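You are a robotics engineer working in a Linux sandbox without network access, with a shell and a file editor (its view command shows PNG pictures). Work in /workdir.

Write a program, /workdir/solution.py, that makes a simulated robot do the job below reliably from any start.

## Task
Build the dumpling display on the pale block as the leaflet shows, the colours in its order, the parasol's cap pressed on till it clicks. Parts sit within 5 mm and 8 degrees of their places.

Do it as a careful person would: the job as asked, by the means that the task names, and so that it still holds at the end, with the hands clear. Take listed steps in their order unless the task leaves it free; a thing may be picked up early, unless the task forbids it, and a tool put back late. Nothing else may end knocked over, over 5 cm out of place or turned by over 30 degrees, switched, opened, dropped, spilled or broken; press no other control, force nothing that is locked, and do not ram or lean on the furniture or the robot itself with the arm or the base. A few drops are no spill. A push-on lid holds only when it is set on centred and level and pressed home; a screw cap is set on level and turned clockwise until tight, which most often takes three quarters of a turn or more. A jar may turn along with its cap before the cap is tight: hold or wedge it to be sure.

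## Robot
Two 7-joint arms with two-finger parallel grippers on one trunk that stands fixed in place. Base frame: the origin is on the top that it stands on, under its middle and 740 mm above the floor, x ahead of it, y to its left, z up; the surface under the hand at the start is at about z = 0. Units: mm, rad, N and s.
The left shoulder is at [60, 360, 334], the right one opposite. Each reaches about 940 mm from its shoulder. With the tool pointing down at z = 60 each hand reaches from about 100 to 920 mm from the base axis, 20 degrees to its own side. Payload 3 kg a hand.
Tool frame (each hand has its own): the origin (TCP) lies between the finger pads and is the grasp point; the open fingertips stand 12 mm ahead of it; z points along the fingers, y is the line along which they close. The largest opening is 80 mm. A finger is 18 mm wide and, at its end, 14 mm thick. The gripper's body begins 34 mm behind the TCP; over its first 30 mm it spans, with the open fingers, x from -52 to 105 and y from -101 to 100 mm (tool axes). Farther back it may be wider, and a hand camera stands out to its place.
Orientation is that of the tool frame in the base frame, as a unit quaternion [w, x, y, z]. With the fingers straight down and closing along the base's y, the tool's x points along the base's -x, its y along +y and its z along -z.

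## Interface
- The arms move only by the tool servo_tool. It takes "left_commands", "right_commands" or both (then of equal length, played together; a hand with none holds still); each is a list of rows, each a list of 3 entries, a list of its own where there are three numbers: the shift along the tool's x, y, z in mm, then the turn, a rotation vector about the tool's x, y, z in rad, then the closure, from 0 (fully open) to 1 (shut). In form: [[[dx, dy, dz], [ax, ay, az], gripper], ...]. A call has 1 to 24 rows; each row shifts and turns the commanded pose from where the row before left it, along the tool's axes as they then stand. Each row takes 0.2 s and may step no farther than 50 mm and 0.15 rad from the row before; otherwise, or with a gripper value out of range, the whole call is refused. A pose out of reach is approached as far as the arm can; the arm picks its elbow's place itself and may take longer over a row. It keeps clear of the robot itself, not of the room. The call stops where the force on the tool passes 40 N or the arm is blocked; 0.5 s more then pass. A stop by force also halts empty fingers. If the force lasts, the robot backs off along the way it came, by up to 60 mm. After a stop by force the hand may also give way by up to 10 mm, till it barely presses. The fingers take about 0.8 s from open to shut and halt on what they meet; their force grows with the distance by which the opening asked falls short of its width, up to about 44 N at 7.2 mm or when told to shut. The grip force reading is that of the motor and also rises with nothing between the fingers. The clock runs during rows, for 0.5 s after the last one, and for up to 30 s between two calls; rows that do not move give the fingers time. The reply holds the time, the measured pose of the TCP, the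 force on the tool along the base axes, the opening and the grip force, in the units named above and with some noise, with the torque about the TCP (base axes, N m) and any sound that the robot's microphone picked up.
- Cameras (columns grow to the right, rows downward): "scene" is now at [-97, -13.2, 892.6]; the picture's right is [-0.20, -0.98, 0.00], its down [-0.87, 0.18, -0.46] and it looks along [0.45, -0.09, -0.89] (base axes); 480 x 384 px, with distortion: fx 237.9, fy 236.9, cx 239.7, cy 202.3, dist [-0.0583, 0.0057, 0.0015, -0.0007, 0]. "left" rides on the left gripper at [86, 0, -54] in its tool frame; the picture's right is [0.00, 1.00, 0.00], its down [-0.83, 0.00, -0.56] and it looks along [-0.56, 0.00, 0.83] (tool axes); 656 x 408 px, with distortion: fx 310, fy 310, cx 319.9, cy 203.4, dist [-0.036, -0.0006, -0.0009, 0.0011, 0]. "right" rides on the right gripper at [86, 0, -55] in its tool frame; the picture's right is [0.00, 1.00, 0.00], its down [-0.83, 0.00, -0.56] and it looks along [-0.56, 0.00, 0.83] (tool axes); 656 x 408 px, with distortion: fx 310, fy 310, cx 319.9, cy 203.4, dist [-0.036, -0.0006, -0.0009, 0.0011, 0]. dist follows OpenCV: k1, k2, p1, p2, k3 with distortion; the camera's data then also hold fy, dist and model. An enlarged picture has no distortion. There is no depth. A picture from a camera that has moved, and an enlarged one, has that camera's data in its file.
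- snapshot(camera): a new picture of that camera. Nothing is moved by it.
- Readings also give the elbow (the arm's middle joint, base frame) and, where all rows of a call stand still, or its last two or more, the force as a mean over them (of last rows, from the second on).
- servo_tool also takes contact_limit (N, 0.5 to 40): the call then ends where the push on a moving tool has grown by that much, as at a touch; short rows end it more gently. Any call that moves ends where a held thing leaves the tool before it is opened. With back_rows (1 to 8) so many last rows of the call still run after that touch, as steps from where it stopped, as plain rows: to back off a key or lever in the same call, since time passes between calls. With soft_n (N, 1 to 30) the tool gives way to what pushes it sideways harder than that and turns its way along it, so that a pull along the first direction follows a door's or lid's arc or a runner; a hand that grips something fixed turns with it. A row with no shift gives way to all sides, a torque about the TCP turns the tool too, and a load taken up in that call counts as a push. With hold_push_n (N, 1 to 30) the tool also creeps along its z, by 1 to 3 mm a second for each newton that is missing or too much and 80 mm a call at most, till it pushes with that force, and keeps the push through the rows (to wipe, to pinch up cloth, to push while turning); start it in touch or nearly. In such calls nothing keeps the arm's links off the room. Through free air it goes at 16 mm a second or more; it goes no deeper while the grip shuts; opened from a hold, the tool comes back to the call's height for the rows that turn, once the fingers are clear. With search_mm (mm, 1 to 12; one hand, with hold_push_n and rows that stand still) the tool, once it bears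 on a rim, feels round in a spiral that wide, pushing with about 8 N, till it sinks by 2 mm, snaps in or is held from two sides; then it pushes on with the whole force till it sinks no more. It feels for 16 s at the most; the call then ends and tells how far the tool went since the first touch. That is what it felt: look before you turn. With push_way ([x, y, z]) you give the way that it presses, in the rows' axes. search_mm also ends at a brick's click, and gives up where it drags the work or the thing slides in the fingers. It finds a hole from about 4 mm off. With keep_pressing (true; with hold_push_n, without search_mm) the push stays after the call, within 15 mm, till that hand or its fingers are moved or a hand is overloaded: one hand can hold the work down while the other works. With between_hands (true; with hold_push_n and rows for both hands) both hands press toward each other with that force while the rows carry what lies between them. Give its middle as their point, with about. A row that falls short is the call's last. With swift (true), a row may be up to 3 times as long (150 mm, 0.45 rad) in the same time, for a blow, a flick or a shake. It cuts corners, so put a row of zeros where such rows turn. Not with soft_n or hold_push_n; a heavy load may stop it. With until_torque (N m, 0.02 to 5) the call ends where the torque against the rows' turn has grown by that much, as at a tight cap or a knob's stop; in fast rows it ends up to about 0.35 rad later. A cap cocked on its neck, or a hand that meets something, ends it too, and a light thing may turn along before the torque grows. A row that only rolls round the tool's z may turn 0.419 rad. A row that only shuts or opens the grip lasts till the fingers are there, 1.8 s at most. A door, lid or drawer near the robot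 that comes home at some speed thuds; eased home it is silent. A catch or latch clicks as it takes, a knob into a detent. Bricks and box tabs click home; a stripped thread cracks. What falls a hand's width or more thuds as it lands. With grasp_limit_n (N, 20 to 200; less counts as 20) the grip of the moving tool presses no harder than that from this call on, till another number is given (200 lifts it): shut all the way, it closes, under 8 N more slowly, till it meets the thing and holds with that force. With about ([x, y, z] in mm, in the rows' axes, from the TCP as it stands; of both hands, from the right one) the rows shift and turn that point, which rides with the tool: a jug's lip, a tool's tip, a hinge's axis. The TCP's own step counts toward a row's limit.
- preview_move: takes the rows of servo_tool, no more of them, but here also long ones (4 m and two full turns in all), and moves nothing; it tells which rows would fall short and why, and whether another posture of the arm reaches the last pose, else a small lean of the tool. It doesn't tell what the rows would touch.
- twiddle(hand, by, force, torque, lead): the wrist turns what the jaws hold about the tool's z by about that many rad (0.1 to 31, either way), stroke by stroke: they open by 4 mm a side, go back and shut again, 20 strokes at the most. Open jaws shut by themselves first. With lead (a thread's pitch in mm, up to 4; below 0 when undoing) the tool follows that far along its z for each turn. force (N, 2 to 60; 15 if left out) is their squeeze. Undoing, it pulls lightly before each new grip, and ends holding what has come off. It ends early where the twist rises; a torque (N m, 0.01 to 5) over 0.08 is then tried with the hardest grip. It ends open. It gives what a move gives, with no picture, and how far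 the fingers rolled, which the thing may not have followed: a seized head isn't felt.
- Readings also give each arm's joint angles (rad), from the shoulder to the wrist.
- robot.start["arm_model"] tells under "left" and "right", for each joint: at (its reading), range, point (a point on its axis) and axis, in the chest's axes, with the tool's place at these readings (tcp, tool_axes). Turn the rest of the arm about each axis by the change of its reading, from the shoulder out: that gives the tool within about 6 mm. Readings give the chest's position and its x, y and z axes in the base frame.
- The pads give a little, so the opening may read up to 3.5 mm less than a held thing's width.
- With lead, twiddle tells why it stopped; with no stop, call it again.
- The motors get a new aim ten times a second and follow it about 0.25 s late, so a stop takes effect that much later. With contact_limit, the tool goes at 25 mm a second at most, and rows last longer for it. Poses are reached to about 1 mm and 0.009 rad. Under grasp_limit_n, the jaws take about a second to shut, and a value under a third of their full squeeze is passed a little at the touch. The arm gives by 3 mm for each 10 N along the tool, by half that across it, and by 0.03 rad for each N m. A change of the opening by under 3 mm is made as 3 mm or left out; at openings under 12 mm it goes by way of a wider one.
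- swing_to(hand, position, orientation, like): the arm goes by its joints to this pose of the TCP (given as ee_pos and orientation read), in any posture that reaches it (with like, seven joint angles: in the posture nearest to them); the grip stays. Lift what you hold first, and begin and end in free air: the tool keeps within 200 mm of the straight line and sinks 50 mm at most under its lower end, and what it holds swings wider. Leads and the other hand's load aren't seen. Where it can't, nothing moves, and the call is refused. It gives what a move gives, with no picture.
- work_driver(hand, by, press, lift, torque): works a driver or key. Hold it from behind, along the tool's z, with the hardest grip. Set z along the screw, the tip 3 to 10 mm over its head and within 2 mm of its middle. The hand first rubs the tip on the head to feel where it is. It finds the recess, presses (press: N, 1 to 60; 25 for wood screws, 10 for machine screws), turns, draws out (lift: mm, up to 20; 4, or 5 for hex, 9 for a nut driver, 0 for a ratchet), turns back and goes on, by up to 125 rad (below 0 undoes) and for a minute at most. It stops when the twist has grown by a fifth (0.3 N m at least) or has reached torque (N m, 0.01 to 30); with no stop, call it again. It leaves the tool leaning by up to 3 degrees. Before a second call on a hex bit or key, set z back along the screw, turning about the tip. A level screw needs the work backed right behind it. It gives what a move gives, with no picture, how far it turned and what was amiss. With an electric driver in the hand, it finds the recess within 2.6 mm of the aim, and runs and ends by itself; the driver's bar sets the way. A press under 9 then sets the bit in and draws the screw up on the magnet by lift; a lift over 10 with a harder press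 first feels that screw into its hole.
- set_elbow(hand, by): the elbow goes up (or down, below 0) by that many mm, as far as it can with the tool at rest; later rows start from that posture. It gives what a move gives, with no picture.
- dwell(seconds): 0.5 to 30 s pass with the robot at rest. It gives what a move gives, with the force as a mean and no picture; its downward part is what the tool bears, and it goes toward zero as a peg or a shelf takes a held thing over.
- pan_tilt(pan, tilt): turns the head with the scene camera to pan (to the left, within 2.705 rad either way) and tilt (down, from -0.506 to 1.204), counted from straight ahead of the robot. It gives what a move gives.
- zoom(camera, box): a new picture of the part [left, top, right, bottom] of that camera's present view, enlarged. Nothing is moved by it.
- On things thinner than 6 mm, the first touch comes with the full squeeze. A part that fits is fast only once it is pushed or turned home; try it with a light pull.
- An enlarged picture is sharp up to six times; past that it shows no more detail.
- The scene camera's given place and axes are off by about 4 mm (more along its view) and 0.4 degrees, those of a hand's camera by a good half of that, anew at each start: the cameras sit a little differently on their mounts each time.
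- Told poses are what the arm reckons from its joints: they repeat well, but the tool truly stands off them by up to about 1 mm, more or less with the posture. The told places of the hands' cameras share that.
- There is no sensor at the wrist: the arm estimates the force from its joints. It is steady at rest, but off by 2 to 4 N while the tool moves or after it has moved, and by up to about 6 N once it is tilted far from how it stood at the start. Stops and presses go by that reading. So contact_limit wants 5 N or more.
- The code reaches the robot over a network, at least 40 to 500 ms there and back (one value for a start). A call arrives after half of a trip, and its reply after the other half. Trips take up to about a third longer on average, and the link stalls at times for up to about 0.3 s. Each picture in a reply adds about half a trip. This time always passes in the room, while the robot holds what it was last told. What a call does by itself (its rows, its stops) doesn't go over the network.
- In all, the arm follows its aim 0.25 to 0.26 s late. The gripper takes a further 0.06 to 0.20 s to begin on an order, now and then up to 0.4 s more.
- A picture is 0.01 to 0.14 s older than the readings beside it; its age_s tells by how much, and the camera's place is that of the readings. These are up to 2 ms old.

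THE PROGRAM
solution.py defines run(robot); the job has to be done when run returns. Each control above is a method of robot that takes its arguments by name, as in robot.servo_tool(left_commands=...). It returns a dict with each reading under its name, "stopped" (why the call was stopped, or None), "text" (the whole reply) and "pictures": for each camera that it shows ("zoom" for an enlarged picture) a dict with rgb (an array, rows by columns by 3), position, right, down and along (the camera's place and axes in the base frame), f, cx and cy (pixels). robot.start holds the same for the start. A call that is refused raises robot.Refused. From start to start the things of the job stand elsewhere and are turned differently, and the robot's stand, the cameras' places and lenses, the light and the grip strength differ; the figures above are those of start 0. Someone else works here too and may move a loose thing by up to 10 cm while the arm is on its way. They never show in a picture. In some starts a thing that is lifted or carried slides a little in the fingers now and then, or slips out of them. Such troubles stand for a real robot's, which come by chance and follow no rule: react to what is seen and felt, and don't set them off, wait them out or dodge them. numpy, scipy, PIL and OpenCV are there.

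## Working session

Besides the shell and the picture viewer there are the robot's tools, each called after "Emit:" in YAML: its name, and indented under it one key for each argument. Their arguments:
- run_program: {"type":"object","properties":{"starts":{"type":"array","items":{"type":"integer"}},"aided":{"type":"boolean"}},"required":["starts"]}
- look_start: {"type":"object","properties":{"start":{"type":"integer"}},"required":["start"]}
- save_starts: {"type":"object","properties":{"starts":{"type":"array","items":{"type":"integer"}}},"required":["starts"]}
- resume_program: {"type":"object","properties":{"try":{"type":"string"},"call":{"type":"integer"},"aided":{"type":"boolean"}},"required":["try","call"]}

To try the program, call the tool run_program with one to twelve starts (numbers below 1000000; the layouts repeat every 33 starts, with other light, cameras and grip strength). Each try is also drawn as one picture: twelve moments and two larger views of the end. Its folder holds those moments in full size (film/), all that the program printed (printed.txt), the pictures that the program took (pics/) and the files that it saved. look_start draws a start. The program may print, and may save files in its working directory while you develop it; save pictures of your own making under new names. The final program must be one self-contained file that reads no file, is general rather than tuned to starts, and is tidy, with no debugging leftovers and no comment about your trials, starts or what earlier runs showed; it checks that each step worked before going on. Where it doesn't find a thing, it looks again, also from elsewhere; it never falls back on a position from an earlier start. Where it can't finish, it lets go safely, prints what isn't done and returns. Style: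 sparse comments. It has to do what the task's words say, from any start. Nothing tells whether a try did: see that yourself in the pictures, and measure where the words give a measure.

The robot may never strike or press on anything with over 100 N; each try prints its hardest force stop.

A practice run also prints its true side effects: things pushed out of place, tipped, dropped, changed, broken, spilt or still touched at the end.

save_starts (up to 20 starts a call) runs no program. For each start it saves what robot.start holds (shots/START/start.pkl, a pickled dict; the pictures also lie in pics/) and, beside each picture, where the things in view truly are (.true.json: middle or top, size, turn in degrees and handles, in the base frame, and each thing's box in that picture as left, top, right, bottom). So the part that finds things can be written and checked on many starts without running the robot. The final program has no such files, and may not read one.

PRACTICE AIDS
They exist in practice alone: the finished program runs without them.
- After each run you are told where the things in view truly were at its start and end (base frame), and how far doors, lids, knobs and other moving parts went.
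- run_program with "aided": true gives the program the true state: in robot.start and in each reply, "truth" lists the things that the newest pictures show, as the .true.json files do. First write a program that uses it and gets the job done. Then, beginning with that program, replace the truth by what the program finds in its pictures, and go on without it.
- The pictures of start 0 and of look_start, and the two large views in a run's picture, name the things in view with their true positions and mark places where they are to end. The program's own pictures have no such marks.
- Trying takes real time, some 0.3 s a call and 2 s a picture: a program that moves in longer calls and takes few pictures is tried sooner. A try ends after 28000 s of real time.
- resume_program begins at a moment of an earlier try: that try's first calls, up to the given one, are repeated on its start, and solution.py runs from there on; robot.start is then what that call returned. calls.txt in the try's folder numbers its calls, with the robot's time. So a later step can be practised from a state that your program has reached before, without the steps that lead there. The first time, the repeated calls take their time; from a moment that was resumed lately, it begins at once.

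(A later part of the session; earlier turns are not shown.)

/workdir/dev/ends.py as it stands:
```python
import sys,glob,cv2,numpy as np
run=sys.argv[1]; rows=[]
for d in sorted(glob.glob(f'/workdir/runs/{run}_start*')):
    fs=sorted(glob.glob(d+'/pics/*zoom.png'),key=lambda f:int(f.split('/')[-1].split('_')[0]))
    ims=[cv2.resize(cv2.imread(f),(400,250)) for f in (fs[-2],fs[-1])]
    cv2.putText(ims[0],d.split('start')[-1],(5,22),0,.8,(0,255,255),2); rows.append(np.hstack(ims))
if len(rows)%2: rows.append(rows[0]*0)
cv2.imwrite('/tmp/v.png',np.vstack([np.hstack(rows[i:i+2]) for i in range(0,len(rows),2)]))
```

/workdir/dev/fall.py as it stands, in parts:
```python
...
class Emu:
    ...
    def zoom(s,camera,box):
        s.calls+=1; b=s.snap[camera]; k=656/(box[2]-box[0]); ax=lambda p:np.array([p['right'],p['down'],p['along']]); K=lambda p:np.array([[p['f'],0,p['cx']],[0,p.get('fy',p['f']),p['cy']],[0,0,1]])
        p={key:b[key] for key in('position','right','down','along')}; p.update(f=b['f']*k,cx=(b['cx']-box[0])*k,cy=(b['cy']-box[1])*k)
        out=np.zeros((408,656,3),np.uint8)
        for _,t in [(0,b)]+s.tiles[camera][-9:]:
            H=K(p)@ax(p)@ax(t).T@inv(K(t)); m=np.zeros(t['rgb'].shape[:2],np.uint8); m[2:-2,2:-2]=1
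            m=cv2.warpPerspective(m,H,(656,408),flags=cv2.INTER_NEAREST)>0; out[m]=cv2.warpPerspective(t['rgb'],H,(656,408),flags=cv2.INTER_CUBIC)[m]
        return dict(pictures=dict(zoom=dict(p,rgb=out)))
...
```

View /tmp/v.png

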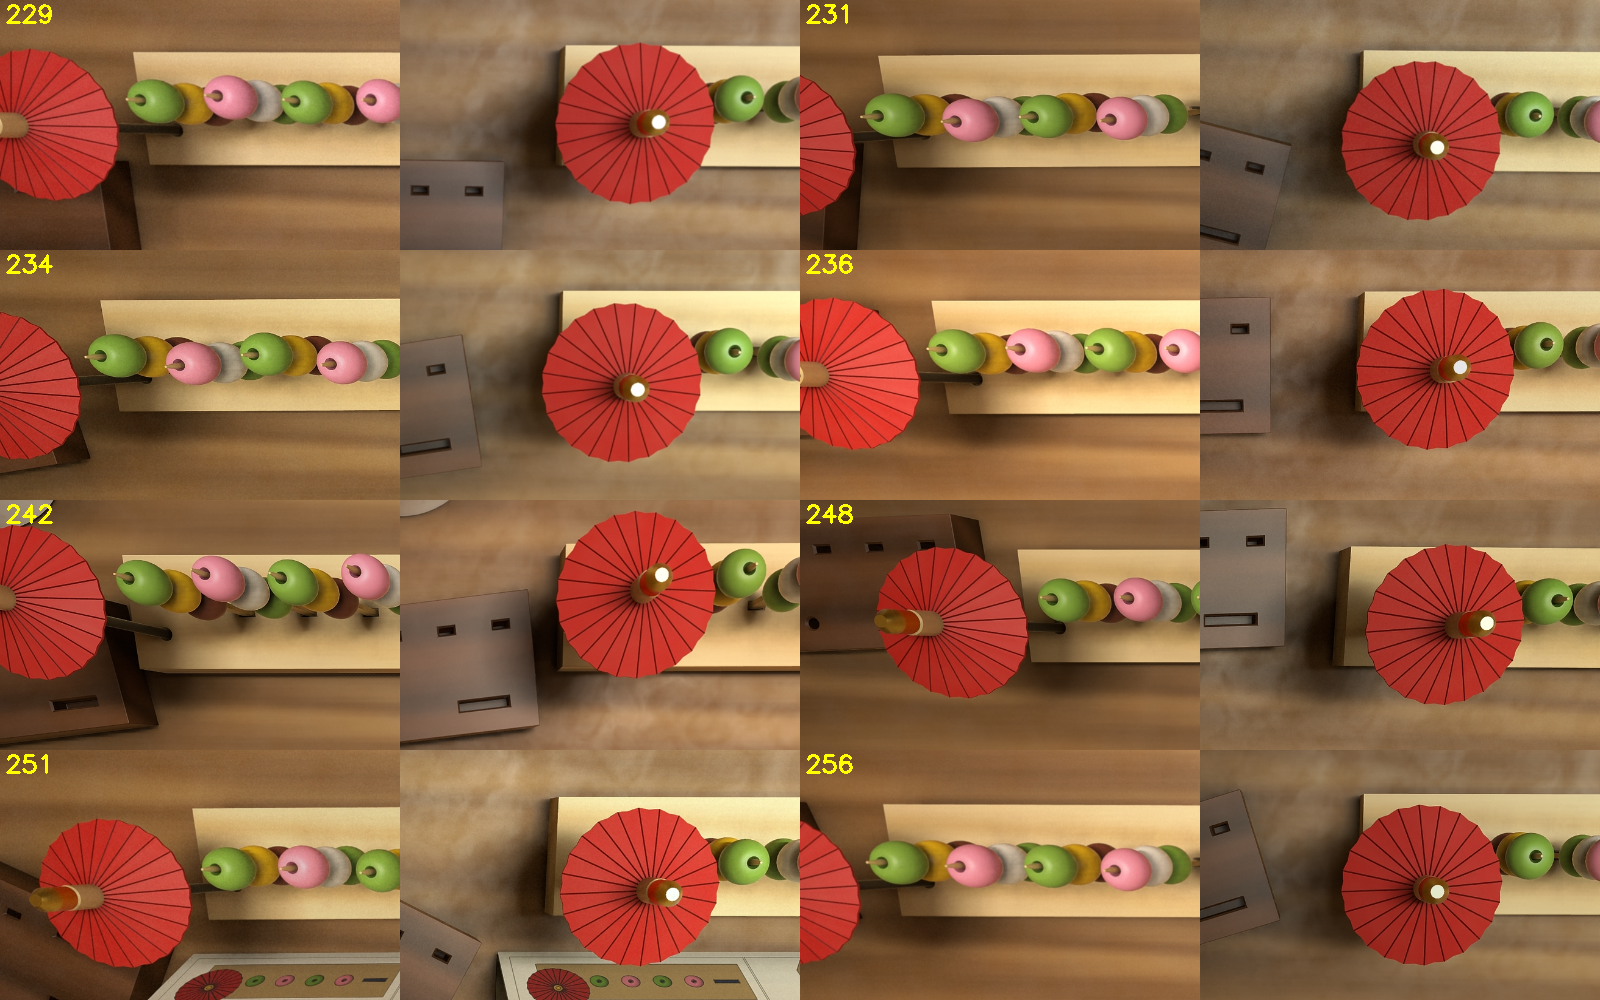

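Emit:
run_program:
  starts: [232,238,240,244,249,261,263,445]
  aided: false

```text
start 232: the program ran to its end; ended at 755 s after 473 calls; force stops 0; side effects: none; picture: runs/060_start232/film.png
truly, at the start (base frame, mm): green dumpling middle [365.0, 336.0, 18.0], turned -92.0 degrees; white dumpling middle [491.0, 393.0, 18.0], turned -92.0 degrees; pink dumpling middle [308.0, 462.0, 18.0], turned -92.0 degrees; brown dumpling middle [427.0, 333.0, 18.0], turned -92.0 degrees; yellow dumpling middle [370.0, 460.0, 18.0], turned -92.0 degrees; green dumpling middle [432.0, 457.0, 18.0], turned -92.0 degrees; green dumpling middle [305.0, 400.0, 18.0], turned -92.0 degrees; white dumpling middle [429.0, 395.0, 18.0], turned -92.0 degrees; pink dumpling middle [489.0, 331.0, 18.0], turned -92.0 degrees; brown dumpling middle [303.0, 338.0, 18.0], turned -92.0 degrees; yellow dumpling middle [494.0, 455.0, 18.0], turned -92.0 degrees; green dumpling middle [367.0, 398.0, 18.0], turned -92.0 degrees; blue sign middle [437.0, -189.0, 63.0], turned -89.0 degrees; parasol pole middle [438.0, -281.0, 102.0], turned -89.0 degrees; parasol canopy middle [258.0, -409.0, 19.0], turned 174.0 degrees; display leaflet middle [614.0, 43.0, 133.0], turned -93.0 degrees
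truly, at the end (base frame, mm): bamboo stick middle [359.0, 143.0, 85.0], turned -90.0 degrees; bamboo stick middle [358.0, 88.0, 85.0], turned -90.0 degrees; bamboo stick middle [360.0, 33.0, 85.0], turned 90.0 degrees; bamboo stick middle [359.0, -22.0, 85.0], turned -90.0 degrees; green dumpling middle [357.0, -22.0, 135.0], turned -93.0 degrees; white dumpling middle [359.0, 143.0, 108.0], turned -124.0 degrees; pink dumpling middle [360.0, 33.0, 135.0], turned 148.0 degrees; brown dumpling middle [359.0, 88.0, 81.0], turned -180.0 degrees; yellow dumpling middle [358.0, 88.0, 108.0], turned -105.0 degrees; green dumpling middle [361.0, 33.0, 81.0], turned -164.0 degrees; green dumpling middle [359.0, 143.0, 81.0], turned -93.0 degrees; white dumpling middle [361.0, 33.0, 108.0], turned -121.0 degrees; pink dumpling middle [357.0, 143.0, 135.0], turned -108.0 degrees; brown dumpling middle [359.0, -22.0, 81.0], turned -75.0 degrees; yellow dumpling middle [359.0, -22.0, 108.0], turned -168.0 degrees; green dumpling middle [357.0, 88.0, 135.0], turned -152.0 degrees

start 238: the program ran to its end; ended at 905 s after 463 calls; force stops 0; side effects: none; picture: runs/060_start238/film.png
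truly, at the start (base frame, mm): green dumpling middle [331.0, 330.0, 18.0], turned -82.0 degrees; white dumpling middle [445.0, 409.0, 18.0], turned -82.0 degrees; brown dumpling middle [392.0, 339.0, 18.0], turned -82.0 degrees; yellow dumpling middle [313.0, 452.0, 18.0], turned -82.0 degrees; green dumpling middle [374.0, 461.0, 18.0], turned -82.0 degrees; green dumpling middle [261.0, 382.0, 18.0], turned -82.0 degrees; white dumpling middle [383.0, 400.0, 18.0], turned -82.0 degrees; pink dumpling middle [454.0, 348.0, 18.0], turned -82.0 degrees; brown dumpling middle [270.0, 321.0, 18.0], turned -82.0 degrees; yellow dumpling middle [436.0, 470.0, 18.0], turned -82.0 degrees; green dumpling middle [322.0, 391.0, 18.0], turned -82.0 degrees; blue sign middle [434.0, -251.0, 63.0], turned -83.0 degrees; parasol pole middle [445.0, -343.0, 102.0], turned -83.0 degrees; parasol canopy middle [113.0, -91.0, 19.0], turned 88.0 degrees; display leaflet middle [619.0, 111.0, 133.0], turned -87.0 degrees; dumpling tray middle [353.0, 395.0, 6.0], turned -82.0 degrees
truly, at the end (base frame, mm): bamboo stick middle [359.0, 143.0, 85.0], turned -90.0 degrees; bamboo stick middle [360.0, 88.0, 85.0], turned -90.0 degrees; bamboo stick middle [358.0, 33.0, 85.0], turned -90.0 degrees; bamboo stick middle [360.0, -22.0, 85.0], turned -90.0 degrees; green dumpling middle [360.0, 144.0, 81.0], turned -96.0 degrees; white dumpling middle [359.0, 144.0, 108.0], turned -111.0 degrees; pink dumpling middle [357.0, 33.0, 135.0], turned 53.0 degrees; brown dumpling middle [361.0, -22.0, 81.0], turned -96.0 degrees; yellow dumpling middle [360.0, -22.0, 108.0], turned 142.0 degrees; green dumpling middle [358.0, 32.0, 81.0], turned 158.0 degrees; green dumpling middle [359.0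, -22.0, 135.0], turned -141.0 degrees; white dumpling middle [357.0, 33.0, 108.0], turned -142.0 degrees; pink dumpling middle [358.0, 143.0, 135.0], turned -161.0 degrees; brown dumpling middle [360.0, 88.0, 81.0], turned -37.0 degrees; yellow dumpling middle [360.0, 88.0, 108.0], turned -171.0 degrees; green dumpling middle [361.0, 87.0, 135.0], turned -141.0 degrees
pink dumpling: the pink dumpling is not where it was

start 240: the program ran to its end; ended at 778 s after 468 calls; force stops 0; side effects: none; picture: runs/060_start240/film.png
truly, at the start (base frame, mm): green dumpling middle [400.0, 232.0, 18.0], turned -85.0 degrees; white dumpling middle [517.0, 305.0, 18.0], turned -85.0 degrees; pink dumpling middle [327.0, 350.0, 18.0], turned -85.0 degrees; brown dumpling middle [461.0, 238.0, 18.0], turned -85.0 degrees; yellow dumpling middle [388.0, 356.0, 18.0], turned -85.0 degrees; green dumpling middle [450.0, 361.0, 18.0], turned -85.0 degrees; green dumpling middle [332.0, 288.0, 18.0], turned -85.0 degrees; white dumpling middle [456.0, 300.0, 18.0], turned -85.0 degrees; pink dumpling middle [523.0, 243.0, 18.0], turned -85.0 degrees; brown dumpling middle [338.0, 227.0, 18.0], turned -85.0 degrees; yellow dumpling middle [512.0, 367.0, 18.0], turned -85.0 degrees; green dumpling middle [394.0, 294.0, 18.0], turned -85.0 degrees; blue sign middle [464.0, -321.0, 63.0], turned -62.0 degrees; parasol pole middle [507.0, -402.0, 102.0], turned -62.0 degrees; parasol canopy middle [214.0, -488.0, 19.0], turned 158.0 degrees; dumpling tray middle [425.0, 297.0, 6.0], turned -85.0 degrees
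truly, at the end (base frame, mm): bamboo stick middle [310.0, 43.0, 85.0], turned -90.0 degrees; bamboo stick middle [310.0, -12.0, 85.0], turned 90.0 degrees; bamboo stick middle [311.0, -67.0, 85.0], turned 90.0 degrees; bamboo stick middle [309.0, -122.0, 85.0], turned -90.0 degrees; green dumpling middle [307.0, -122.0, 135.0], turned -145.0 degrees; white dumpling middle [309.0, 43.0, 108.0], turned -100.0 degrees; pink dumpling middle [310.0, 43.0, 135.0], turned -99.0 degrees; brown dumpling middle [309.0, -11.0, 81.0], turned -134.0 degrees; yellow dumpling middle [308.0, -122.0, 108.0], turned 140.0 degrees; green dumpling middle [312.0, -67.0, 81.0], turned -131.0 degrees; green dumpling middle [309.0, 43.0, 81.0], turned -130.0 degrees; white dumpling middle [312.0, -67.0, 108.0], turned -116.0 degrees; pink dumpling middle [313.0, -67.0, 135.0], turned 171.0 degrees; brown dumpling middle [309.0, -122.0, 81.0], turned -98.0 degrees; yellow dumpling middle [309.0, -12.0, 108.0], turned -143.0 degrees; green dumpling middle [311.0, -12.0, 135.0], turned 172.0 degrees

start 244: the program ran to its end; ended at 731 s after 458 calls; force stops 0; side effects: none; picture: runs/060_start244/film.png
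truly, at the start (base frame, mm): bamboo stick middle [371.0, -262.0, 85.0], turned -75.0 degrees; bamboo stick middle [383.0, -306.0, 85.0], turned -75.0 degrees; bamboo stick middle [394.0, -349.0, 85.0], turned -75.0 degrees; bamboo stick middle [405.0, -393.0, 85.0], turned -75.0 degrees; green dumpling middle [277.0, 311.0, 18.0], turned -112.0 degrees; white dumpling middle [415.0, 322.0, 18.0], turned -112.0 degrees; pink dumpling middle [266.0, 449.0, 18.0], turned -112.0 degrees; brown dumpling middle [335.0, 288.0, 18.0], turned -112.0 degrees; yellow dumpling middle [324.0, 426.0, 18.0], turned -112.0 degrees; green dumpling middle [381.0, 402.0, 18.0], turned -112.0 degrees; green dumpling middle [243.0, 392.0, 18.0], turned -112.0 degrees; white dumpling middle [358.0, 345.0, 18.0], turned -112.0 degrees; pink dumpling middle [392.0, 264.0, 18.0], turned -112.0 degrees; brown dumpling middle [220.0, 334.0, 18.0], turned -112.0 degrees; yellow dumpling middle [439.0, 379.0, 18.0], turned -112.0 degrees; green dumpling middle [300.0, 368.0, 18.0], turned -112.0 degrees
truly, at the end (base frame, mm): bamboo stick middle [360.0, 93.0, 85.0], turned -89.0 degrees; bamboo stick middle [360.0, 38.0, 85.0], turned -90.0 degrees; bamboo stick middle [362.0, -17.0, 85.0], turned -90.0 degrees; bamboo stick middle [360.0, -72.0, 85.0], turned -90.0 degrees; green dumpling middle [359.0, -72.0, 135.0], turned 158.0 degrees; white dumpling middle [360.0, 93.0, 108.0], turned -159.0 degrees; pink dumpling middle [363.0, -18.0, 135.0], turned -143.0 degrees; brown dumpling middle [360.0, 38.0, 81.0], turned 143.0 degrees; yellow dumpling middle [360.0, 38.0, 108.0], turned -157.0 degrees; green dumpling middle [360.0, 93.0, 81.0], turned -154.0 degrees; green dumpling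 middle [360.0, 38.0, 135.0], turned -112.0 degrees; white dumpling middle [363.0, -16.0, 108.0], turned -172.0 degrees; pink dumpling middle [361.0, 93.0, 135.0], turned -172.0 degrees; brown dumpling middle [360.0, -71.0, 81.0], turned -82.0 degrees; yellow dumpling middle [360.0, -71.0, 108.0], turned -127.0 degrees; green dumpling middle [362.0, -17.0, 81.0], turned -127.0 degrees
green dumpling: the green dumpling is not where it was

start 249: the program ran to its end; ended at 888 s after 526 calls; force stops 0; side effects: none; picture: runs/060_start249/film.png
truly, at the start (base frame, mm): bamboo stick middle [351.0, -262.0, 85.0], turned -93.0 degrees; bamboo stick middle [349.0, -307.0, 85.0], turned -93.0 degrees; bamboo stick middle [346.0, -352.0, 85.0], turned -93.0 degrees; bamboo stick middle [344.0, -397.0, 85.0], turned -93.0 degrees; green dumpling middle [377.0, 293.0, 18.0], turned -86.0 degrees; white dumpling middle [496.0, 365.0, 18.0], turned -86.0 degrees; pink dumpling middle [305.0, 412.0, 18.0], turned -86.0 degrees; brown dumpling middle [438.0, 298.0, 18.0], turned -86.0 degrees; yellow dumpling middle [367.0, 417.0, 18.0], turned -86.0 degrees; green dumpling middle [429.0, 422.0, 18.0], turned -86.0 degrees; green dumpling middle [310.0, 350.0, 18.0], turned -86.0 degrees; white dumpling middle [434.0, 360.0, 18.0], turned -86.0 degrees; pink dumpling middle [500.0, 303.0, 18.0], turned -86.0 degrees; brown dumpling middle [315.0, 289.0, 18.0], turned -86.0 degrees; yellow dumpling middle [491.0, 426.0, 18.0], turned -86.0 degrees; green dumpling middle [372.0, 355.0, 18.0], turned -86.0 degrees
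truly, at the end (base frame, mm): bamboo stick middle [360.0, 93.0, 85.0], turned -90.0 degrees; bamboo stick middle [362.0, 38.0, 85.0], turned 90.0 degrees; bamboo stick middle [358.0, -17.0, 85.0], turned -90.0 degrees; bamboo stick middle [360.0, -72.0, 85.0], turned -90.0 degrees; green dumpling middle [361.0, -72.0, 135.0], turned -86.0 degrees; white dumpling middle [361.0, 93.0, 108.0], turned -146.0 degrees; pink dumpling middle [357.0, -17.0, 135.0], turned -56.0 degrees; brown dumpling middle [361.0, 39.0, 81.0], turned 168.0 degrees; yellow dumpling middle [359.0, -72.0, 108.0], turned 154.0 degrees; green dumpling middle [361.0, 93.0, 81.0], turned -146.0 degrees; green dumpling middle [359.0, -17.0, 81.0], turned -101.0 degrees; white dumpling middle [358.0, -17.0, 108.0], turned -143.0 degrees; pink dumpling middle [360.0, 93.0, 135.0], turned -131.0 degrees; brown dumpling middle [359.0, -72.0, 81.0], turned -87.0 degrees; yellow dumpling middle [362.0, 38.0, 108.0], turned -145.0 degrees; green dumpling middle [363.0, 38.0, 135.0], turned -146.0 degrees
white dumpling: the white dumpling is not where it was

start 261: the program ran to its end; ended at 762 s after 485 calls; force stops 0; side effects: none; picture: runs/060_start261/film.png
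truly, at the start (base frame, mm): bamboo stick middle [388.0, -193.0, 85.0], turned -110.0 degrees; bamboo stick middle [373.0, -235.0, 85.0], turned -110.0 degrees; bamboo stick middle [358.0, -277.0, 85.0], turned -110.0 degrees; bamboo stick middle [342.0, -320.0, 85.0], turned -110.0 degrees; green dumpling middle [396.0, 335.0, 18.0], turned -85.0 degrees; white dumpling middle [514.0, 407.0, 18.0], turned -85.0 degrees; pink dumpling middle [324.0, 454.0, 18.0], turned -85.0 degrees; brown dumpling middle [457.0, 340.0, 18.0], turned -85.0 degrees; yellow dumpling middle [385.0, 459.0, 18.0], turned -85.0 degrees; green dumpling middle [447.0, 464.0, 18.0], turned -85.0 degrees; green dumpling middle [329.0, 392.0, 18.0], turned -85.0 degrees; white dumpling middle [452.0, 402.0, 18.0], turned -85.0 degrees; pink dumpling middle [519.0, 345.0, 18.0], turned -85.0 degrees; brown dumpling middle [334.0, 330.0, 18.0], turned -85.0 degrees; yellow dumpling middle [509.0, 469.0, 18.0], turned -85.0 degrees; green dumpling middle [390.0, 397.0, 18.0], turned -85.0 degrees
truly, at the end (base frame, mm): bamboo stick middle [358.0, 143.0, 85.0], turned -90.0 degrees; bamboo stick middle [360.0, 88.0, 85.0], turned -90.0 degrees; bamboo stick middle [358.0, 33.0, 85.0], turned 90.0 degrees; bamboo stick middle [360.0, -22.0, 85.0], turned -90.0 degrees; green dumpling middle [361.0, -22.0, 135.0], turned 154.0 degrees; white dumpling middle [357.0, 143.0, 108.0], turned -146.0 degrees; pink dumpling middle [356.0, 33.0, 135.0], turned 154.0 degrees; brown dumpling middle [359.0, 88.0, 81.0], turned 168.0 degrees; yellow dumpling middle [360.0, -22.0, 108.0], turned -133.0 degrees; green dumpling middle [357.0, 33.0, 81.0], turned 169.0 degrees; green dumpling middle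 [358.0, 143.0, 81.0], turned -101.0 degrees; white dumpling middle [356.0, 33.0, 108.0], turned -160.0 degrees; pink dumpling middle [357.0, 143.0, 135.0], turned -116.0 degrees; brown dumpling middle [359.0, -22.0, 81.0], turned -85.0 degrees; yellow dumpling middle [360.0, 88.0, 108.0], turned -130.0 degrees; green dumpling middle [360.0, 88.0, 135.0], turned -161.0 degrees

start 263: the program ran to its end; ended at 759 s after 467 calls; force stops 0; side effects: none; picture: runs/060_start263/film.png
truly, at the start (base frame, mm): bamboo stick middle [355.0, -321.0, 85.0], turned -88.0 degrees; bamboo stick middle [357.0, -366.0, 85.0], turned -88.0 degrees; bamboo stick middle [359.0, -410.0, 85.0], turned -88.0 degrees; bamboo stick middle [360.0, -455.0, 85.0], turned -88.0 degrees; green dumpling middle [269.0, 211.0, 18.0], turned -111.0 degrees; white dumpling middle [407.0, 225.0, 18.0], turned -111.0 degrees; pink dumpling middle [255.0, 349.0, 18.0], turned -111.0 degrees; brown dumpling middle [327.0, 189.0, 18.0], turned -111.0 degrees; yellow dumpling middle [313.0, 327.0, 18.0], turned -111.0 degrees; green dumpling middle [371.0, 305.0, 18.0], turned -111.0 degrees; green dumpling middle [233.0, 291.0, 18.0], turned -111.0 degrees; white dumpling middle [349.0, 247.0, 18.0], turned -111.0 degrees; pink dumpling middle [385.0, 167.0, 18.0], turned -111.0 degrees; brown dumpling middle [211.0, 233.0, 18.0], turned -111.0 degrees; yellow dumpling middle [429.0, 283.0, 18.0], turned -111.0 degrees; green dumpling middle [291.0, 269.0, 18.0], turned -111.0 degrees
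truly, at the end (base frame, mm): bamboo stick middle [360.0, -7.0, 85.0], turned -90.0 degrees; bamboo stick middle [359.0, -62.0, 85.0], turned -90.0 degrees; bamboo stick middle [360.0, -117.0, 85.0], turned -90.0 degrees; bamboo stick middle [360.0, -172.0, 85.0], turned -90.0 degrees; green dumpling middle [357.0, -62.0, 135.0], turned -111.0 degrees; white dumpling middle [360.0, -7.0, 108.0], turned 145.0 degrees; pink dumpling middle [359.0, -7.0, 135.0], turned -127.0 degrees; brown dumpling middle [359.0, -62.0, 81.0], turned -85.0 degrees; yellow dumpling middle [358.0, -62.0, 108.0], turned -120.0 degrees; green dumpling middle [361.0, -7.0, 81.0], turned 145.0 degrees; green dumpling middle [360.0, -117.0, 81.0], turned -110.0 degrees; white dumpling middle [360.0, -118.0, 108.0], turned -141.0 degrees; pink dumpling middle [360.0, -117.0, 135.0], turned -97.0 degrees; brown dumpling middle [361.0, -172.0, 81.0], turned -98.0 degrees; yellow dumpling middle [361.0, -172.0, 108.0], turned -52.0 degrees; green dumpling middle [360.0, -173.0, 135.0], turned -138.0 degrees
brown dumpling: the brown dumpling is not where it was

start 445: the program ran to its end; ended at 825 s after 470 calls; force stops 0; side effects: none; picture: runs/060_start445/film.png
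truly, at the start (base frame, mm): bamboo stick middle [405.0, -391.0, 85.0], turned -73.0 degrees; bamboo stick middle [419.0, -434.0, 85.0], turned -73.0 degrees; bamboo stick middle [432.0, -477.0, 85.0], turned -73.0 degrees; bamboo stick middle [446.0, -520.0, 85.0], turned -73.0 degrees; green dumpling middle [320.0, 189.0, 18.0], turned -79.0 degrees; white dumpling middle [430.0, 273.0, 18.0], turned -79.0 degrees; pink dumpling middle [236.0, 299.0, 18.0], turned -79.0 degrees; brown dumpling middle [381.0, 201.0, 18.0], turned -79.0 degrees; yellow dumpling middle [297.0, 311.0, 18.0], turned -79.0 degrees; green dumpling middle [358.0, 322.0, 18.0], turned -79.0 degrees; green dumpling middle [248.0, 238.0, 18.0], turned -79.0 degrees; white dumpling middle [369.0, 261.0, 18.0], turned -79.0 degrees; pink dumpling middle [442.0, 212.0, 18.0], turned -79.0 degrees; brown dumpling middle [259.0, 177.0, 18.0], turned -79.0 degrees; yellow dumpling middle [418.0, 334.0, 18.0], turned -79.0 degrees; green dumpling middle [308.0, 250.0, 18.0], turned -79.0 degrees
truly, at the end (base frame, mm): bamboo stick middle [360.0, -7.0, 85.0], turned -90.0 degrees; bamboo stick middle [360.0, -117.0, 85.0], turned -90.0 degrees; bamboo stick middle [358.0, -172.0, 85.0], turned 90.0 degrees; green dumpling middle [361.0, -62.0, 135.0], turned -79.0 degrees; white dumpling middle [360.0, -7.0, 108.0], turned 177.0 degrees; pink dumpling middle [361.0, -7.0, 135.0], turned -34.0 degrees; brown dumpling middle [360.0, -62.0, 81.0], turned -168.0 degrees; yellow dumpling middle [356.0, -172.0, 108.0], turned -49.0 degrees; green dumpling middle [356.0, -172.0, 135.0], turned -61.0 degrees; green dumpling middle [360.0, -7.0, 81.0], turned -92.0 degrees; white dumpling middle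 [361.0, -117.0, 108.0], turned -139.0 degrees; pink dumpling middle [360.0, -117.0, 135.0], turned 176.0 degrees; brown dumpling middle [357.0, -173.0, 81.0], turned -79.0 degrees; yellow dumpling middle [360.0, -62.0, 108.0], turned -124.0 degrees; green dumpling middle [361.0, -117.0, 81.0], turned -137.0 degrees; blue sign middle [360.0, 50.0, 63.0], turned -90.0 degrees
```

```bash
cd /workdir; python3 dev/ends.py 060; cmp solution.py runs/060_start445/solution.py && cmp solution.py runs/059_start229/solution.py && echo same
python3 - <<'P'
import glob,cv2,numpy as np
ims=[]
for d in sorted(glob.glob('/workdir/runs/059_start*'))+sorted(glob.glob('/workdir/runs/060_start*')):
    fs=sorted(glob.glob(d+'/pics/*zoom.png'),key=lambda f:int(f.split('/')[-1].split('_')[0]))
    f=sorted(glob.glob(d+'/film/*'))[-1]; im=cv2.imread(f)[90:290,160:480]
    im=cv2.resize(im,(448,280),interpolation=cv2.INTER_CUBIC); cv2.putText(im,d.split('start')[-1],(5,22),0,.8,(0,255,255),2); ims.append(im)
cv2.imwrite('/tmp/w.png',np.vstack([np.hstack(ims[i:i+4]) for i in range(0,16,4)]))
P
```

```text
same
```

View /tmp/v.png

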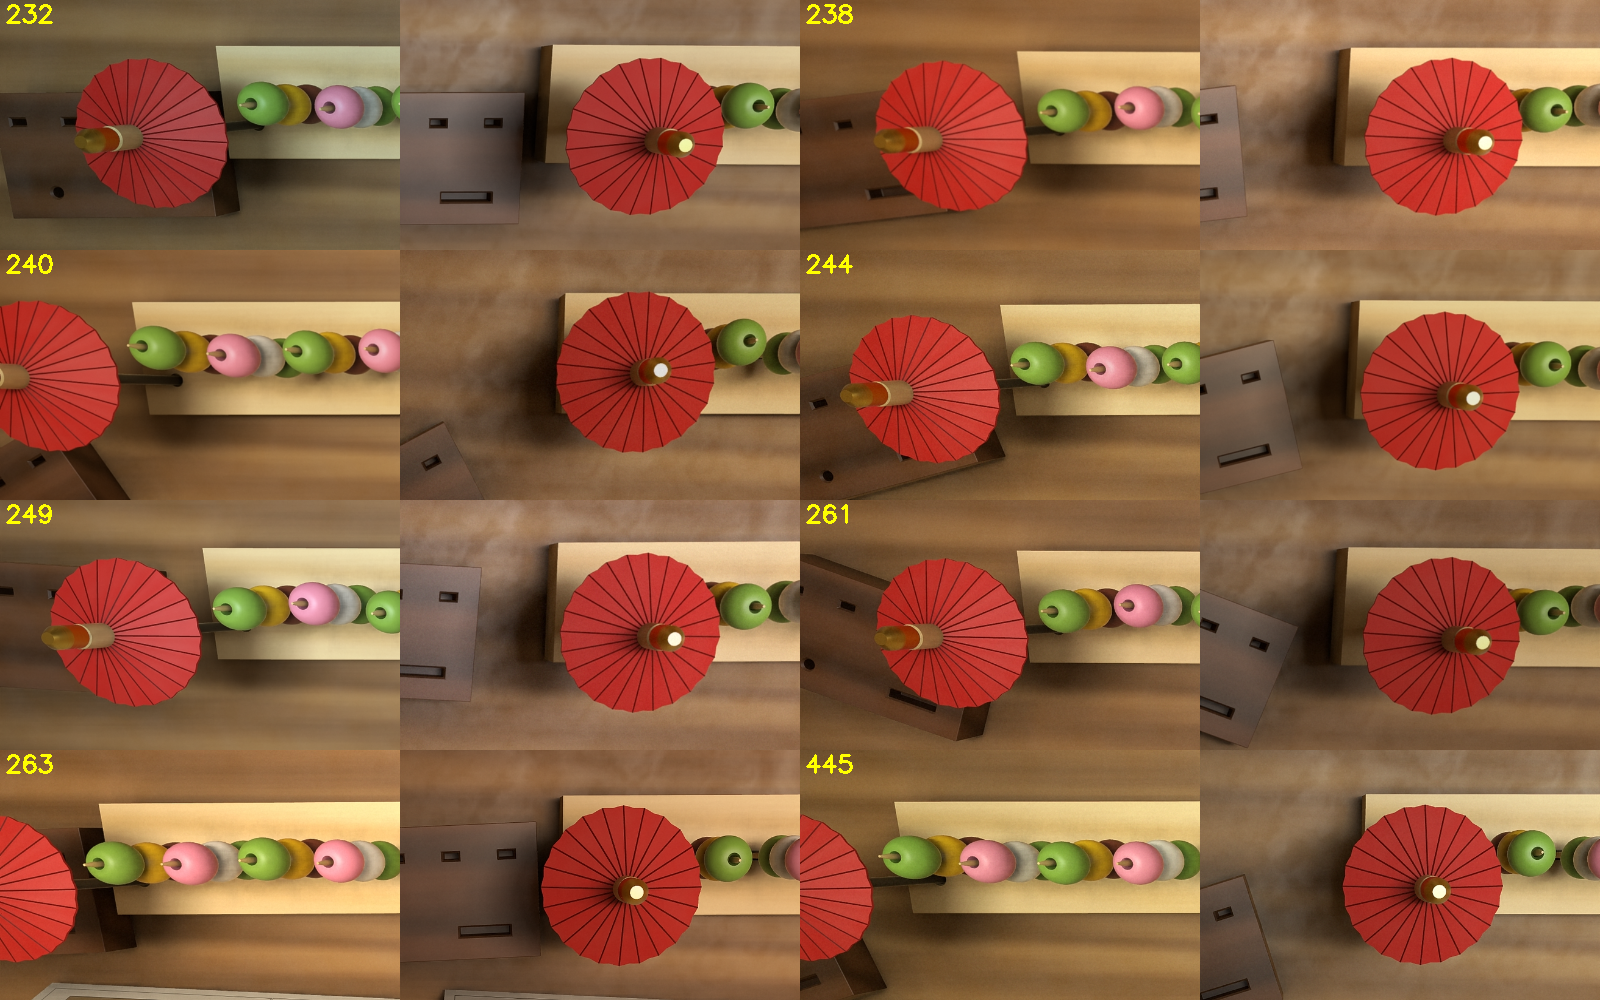

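View /tmp/w.png

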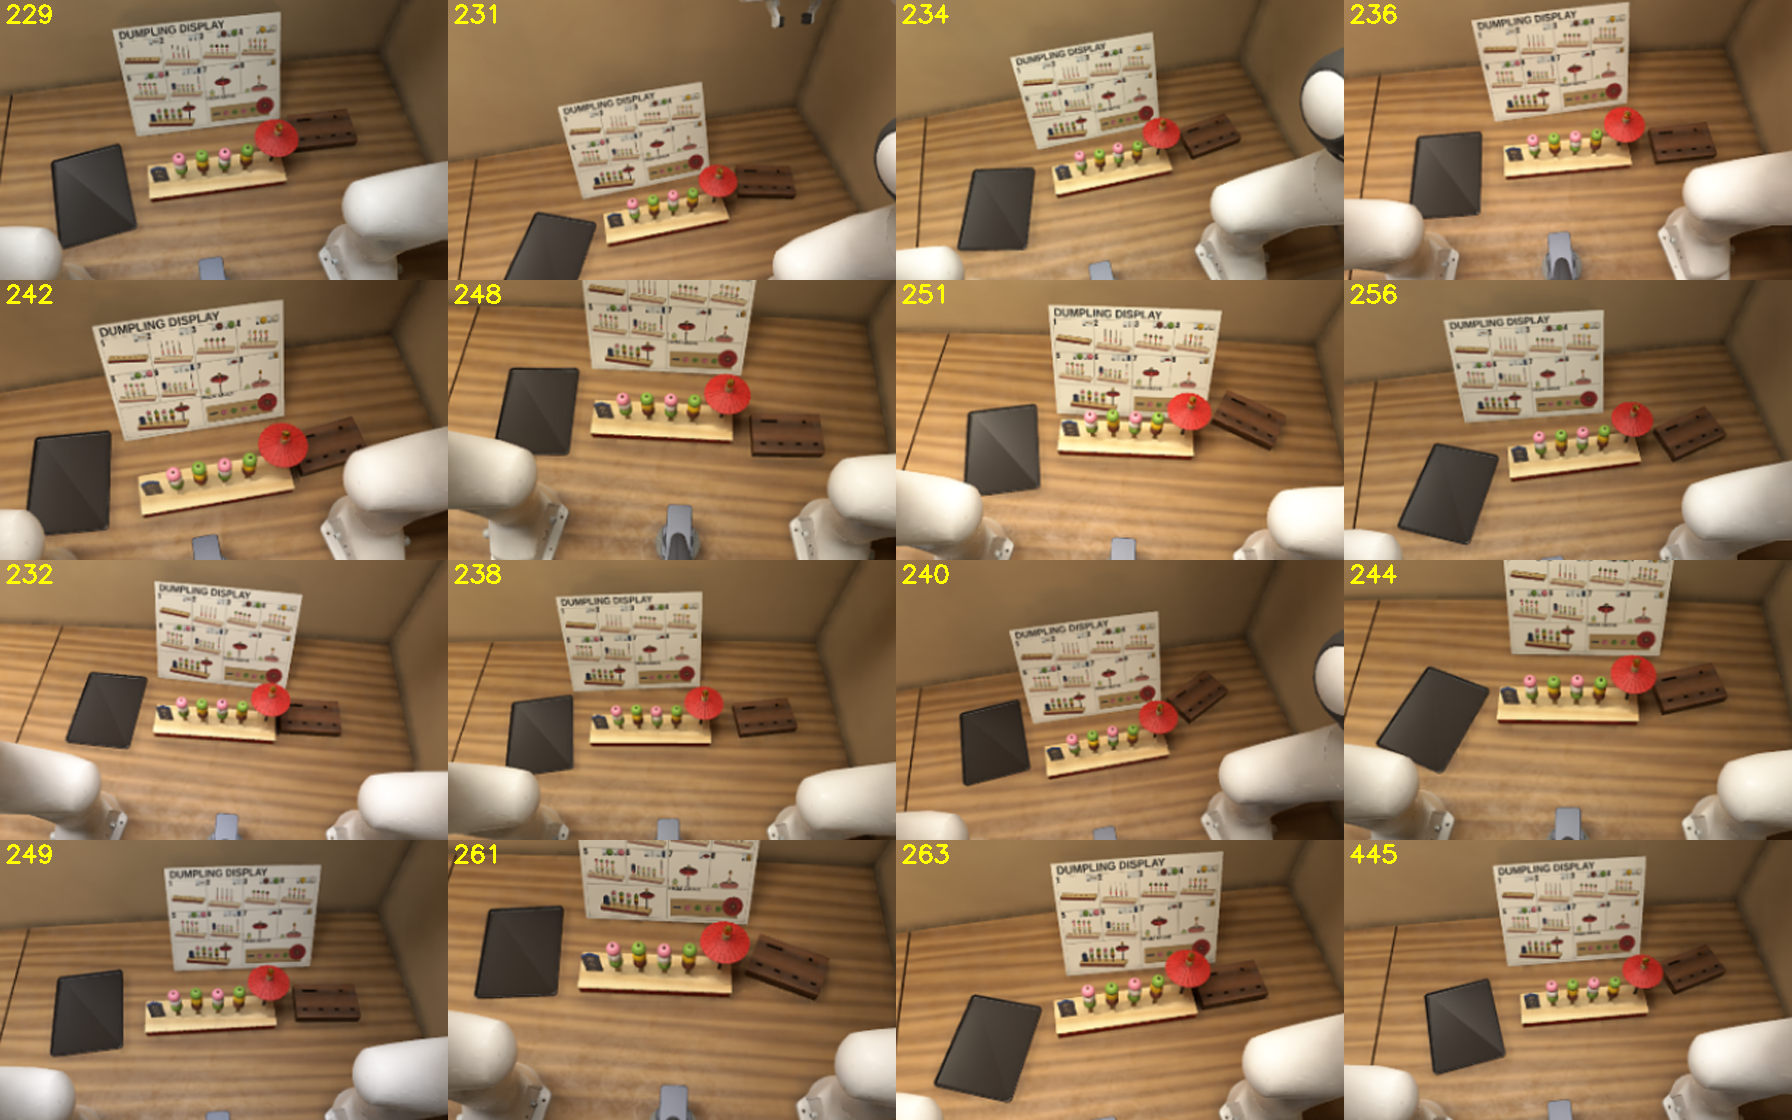

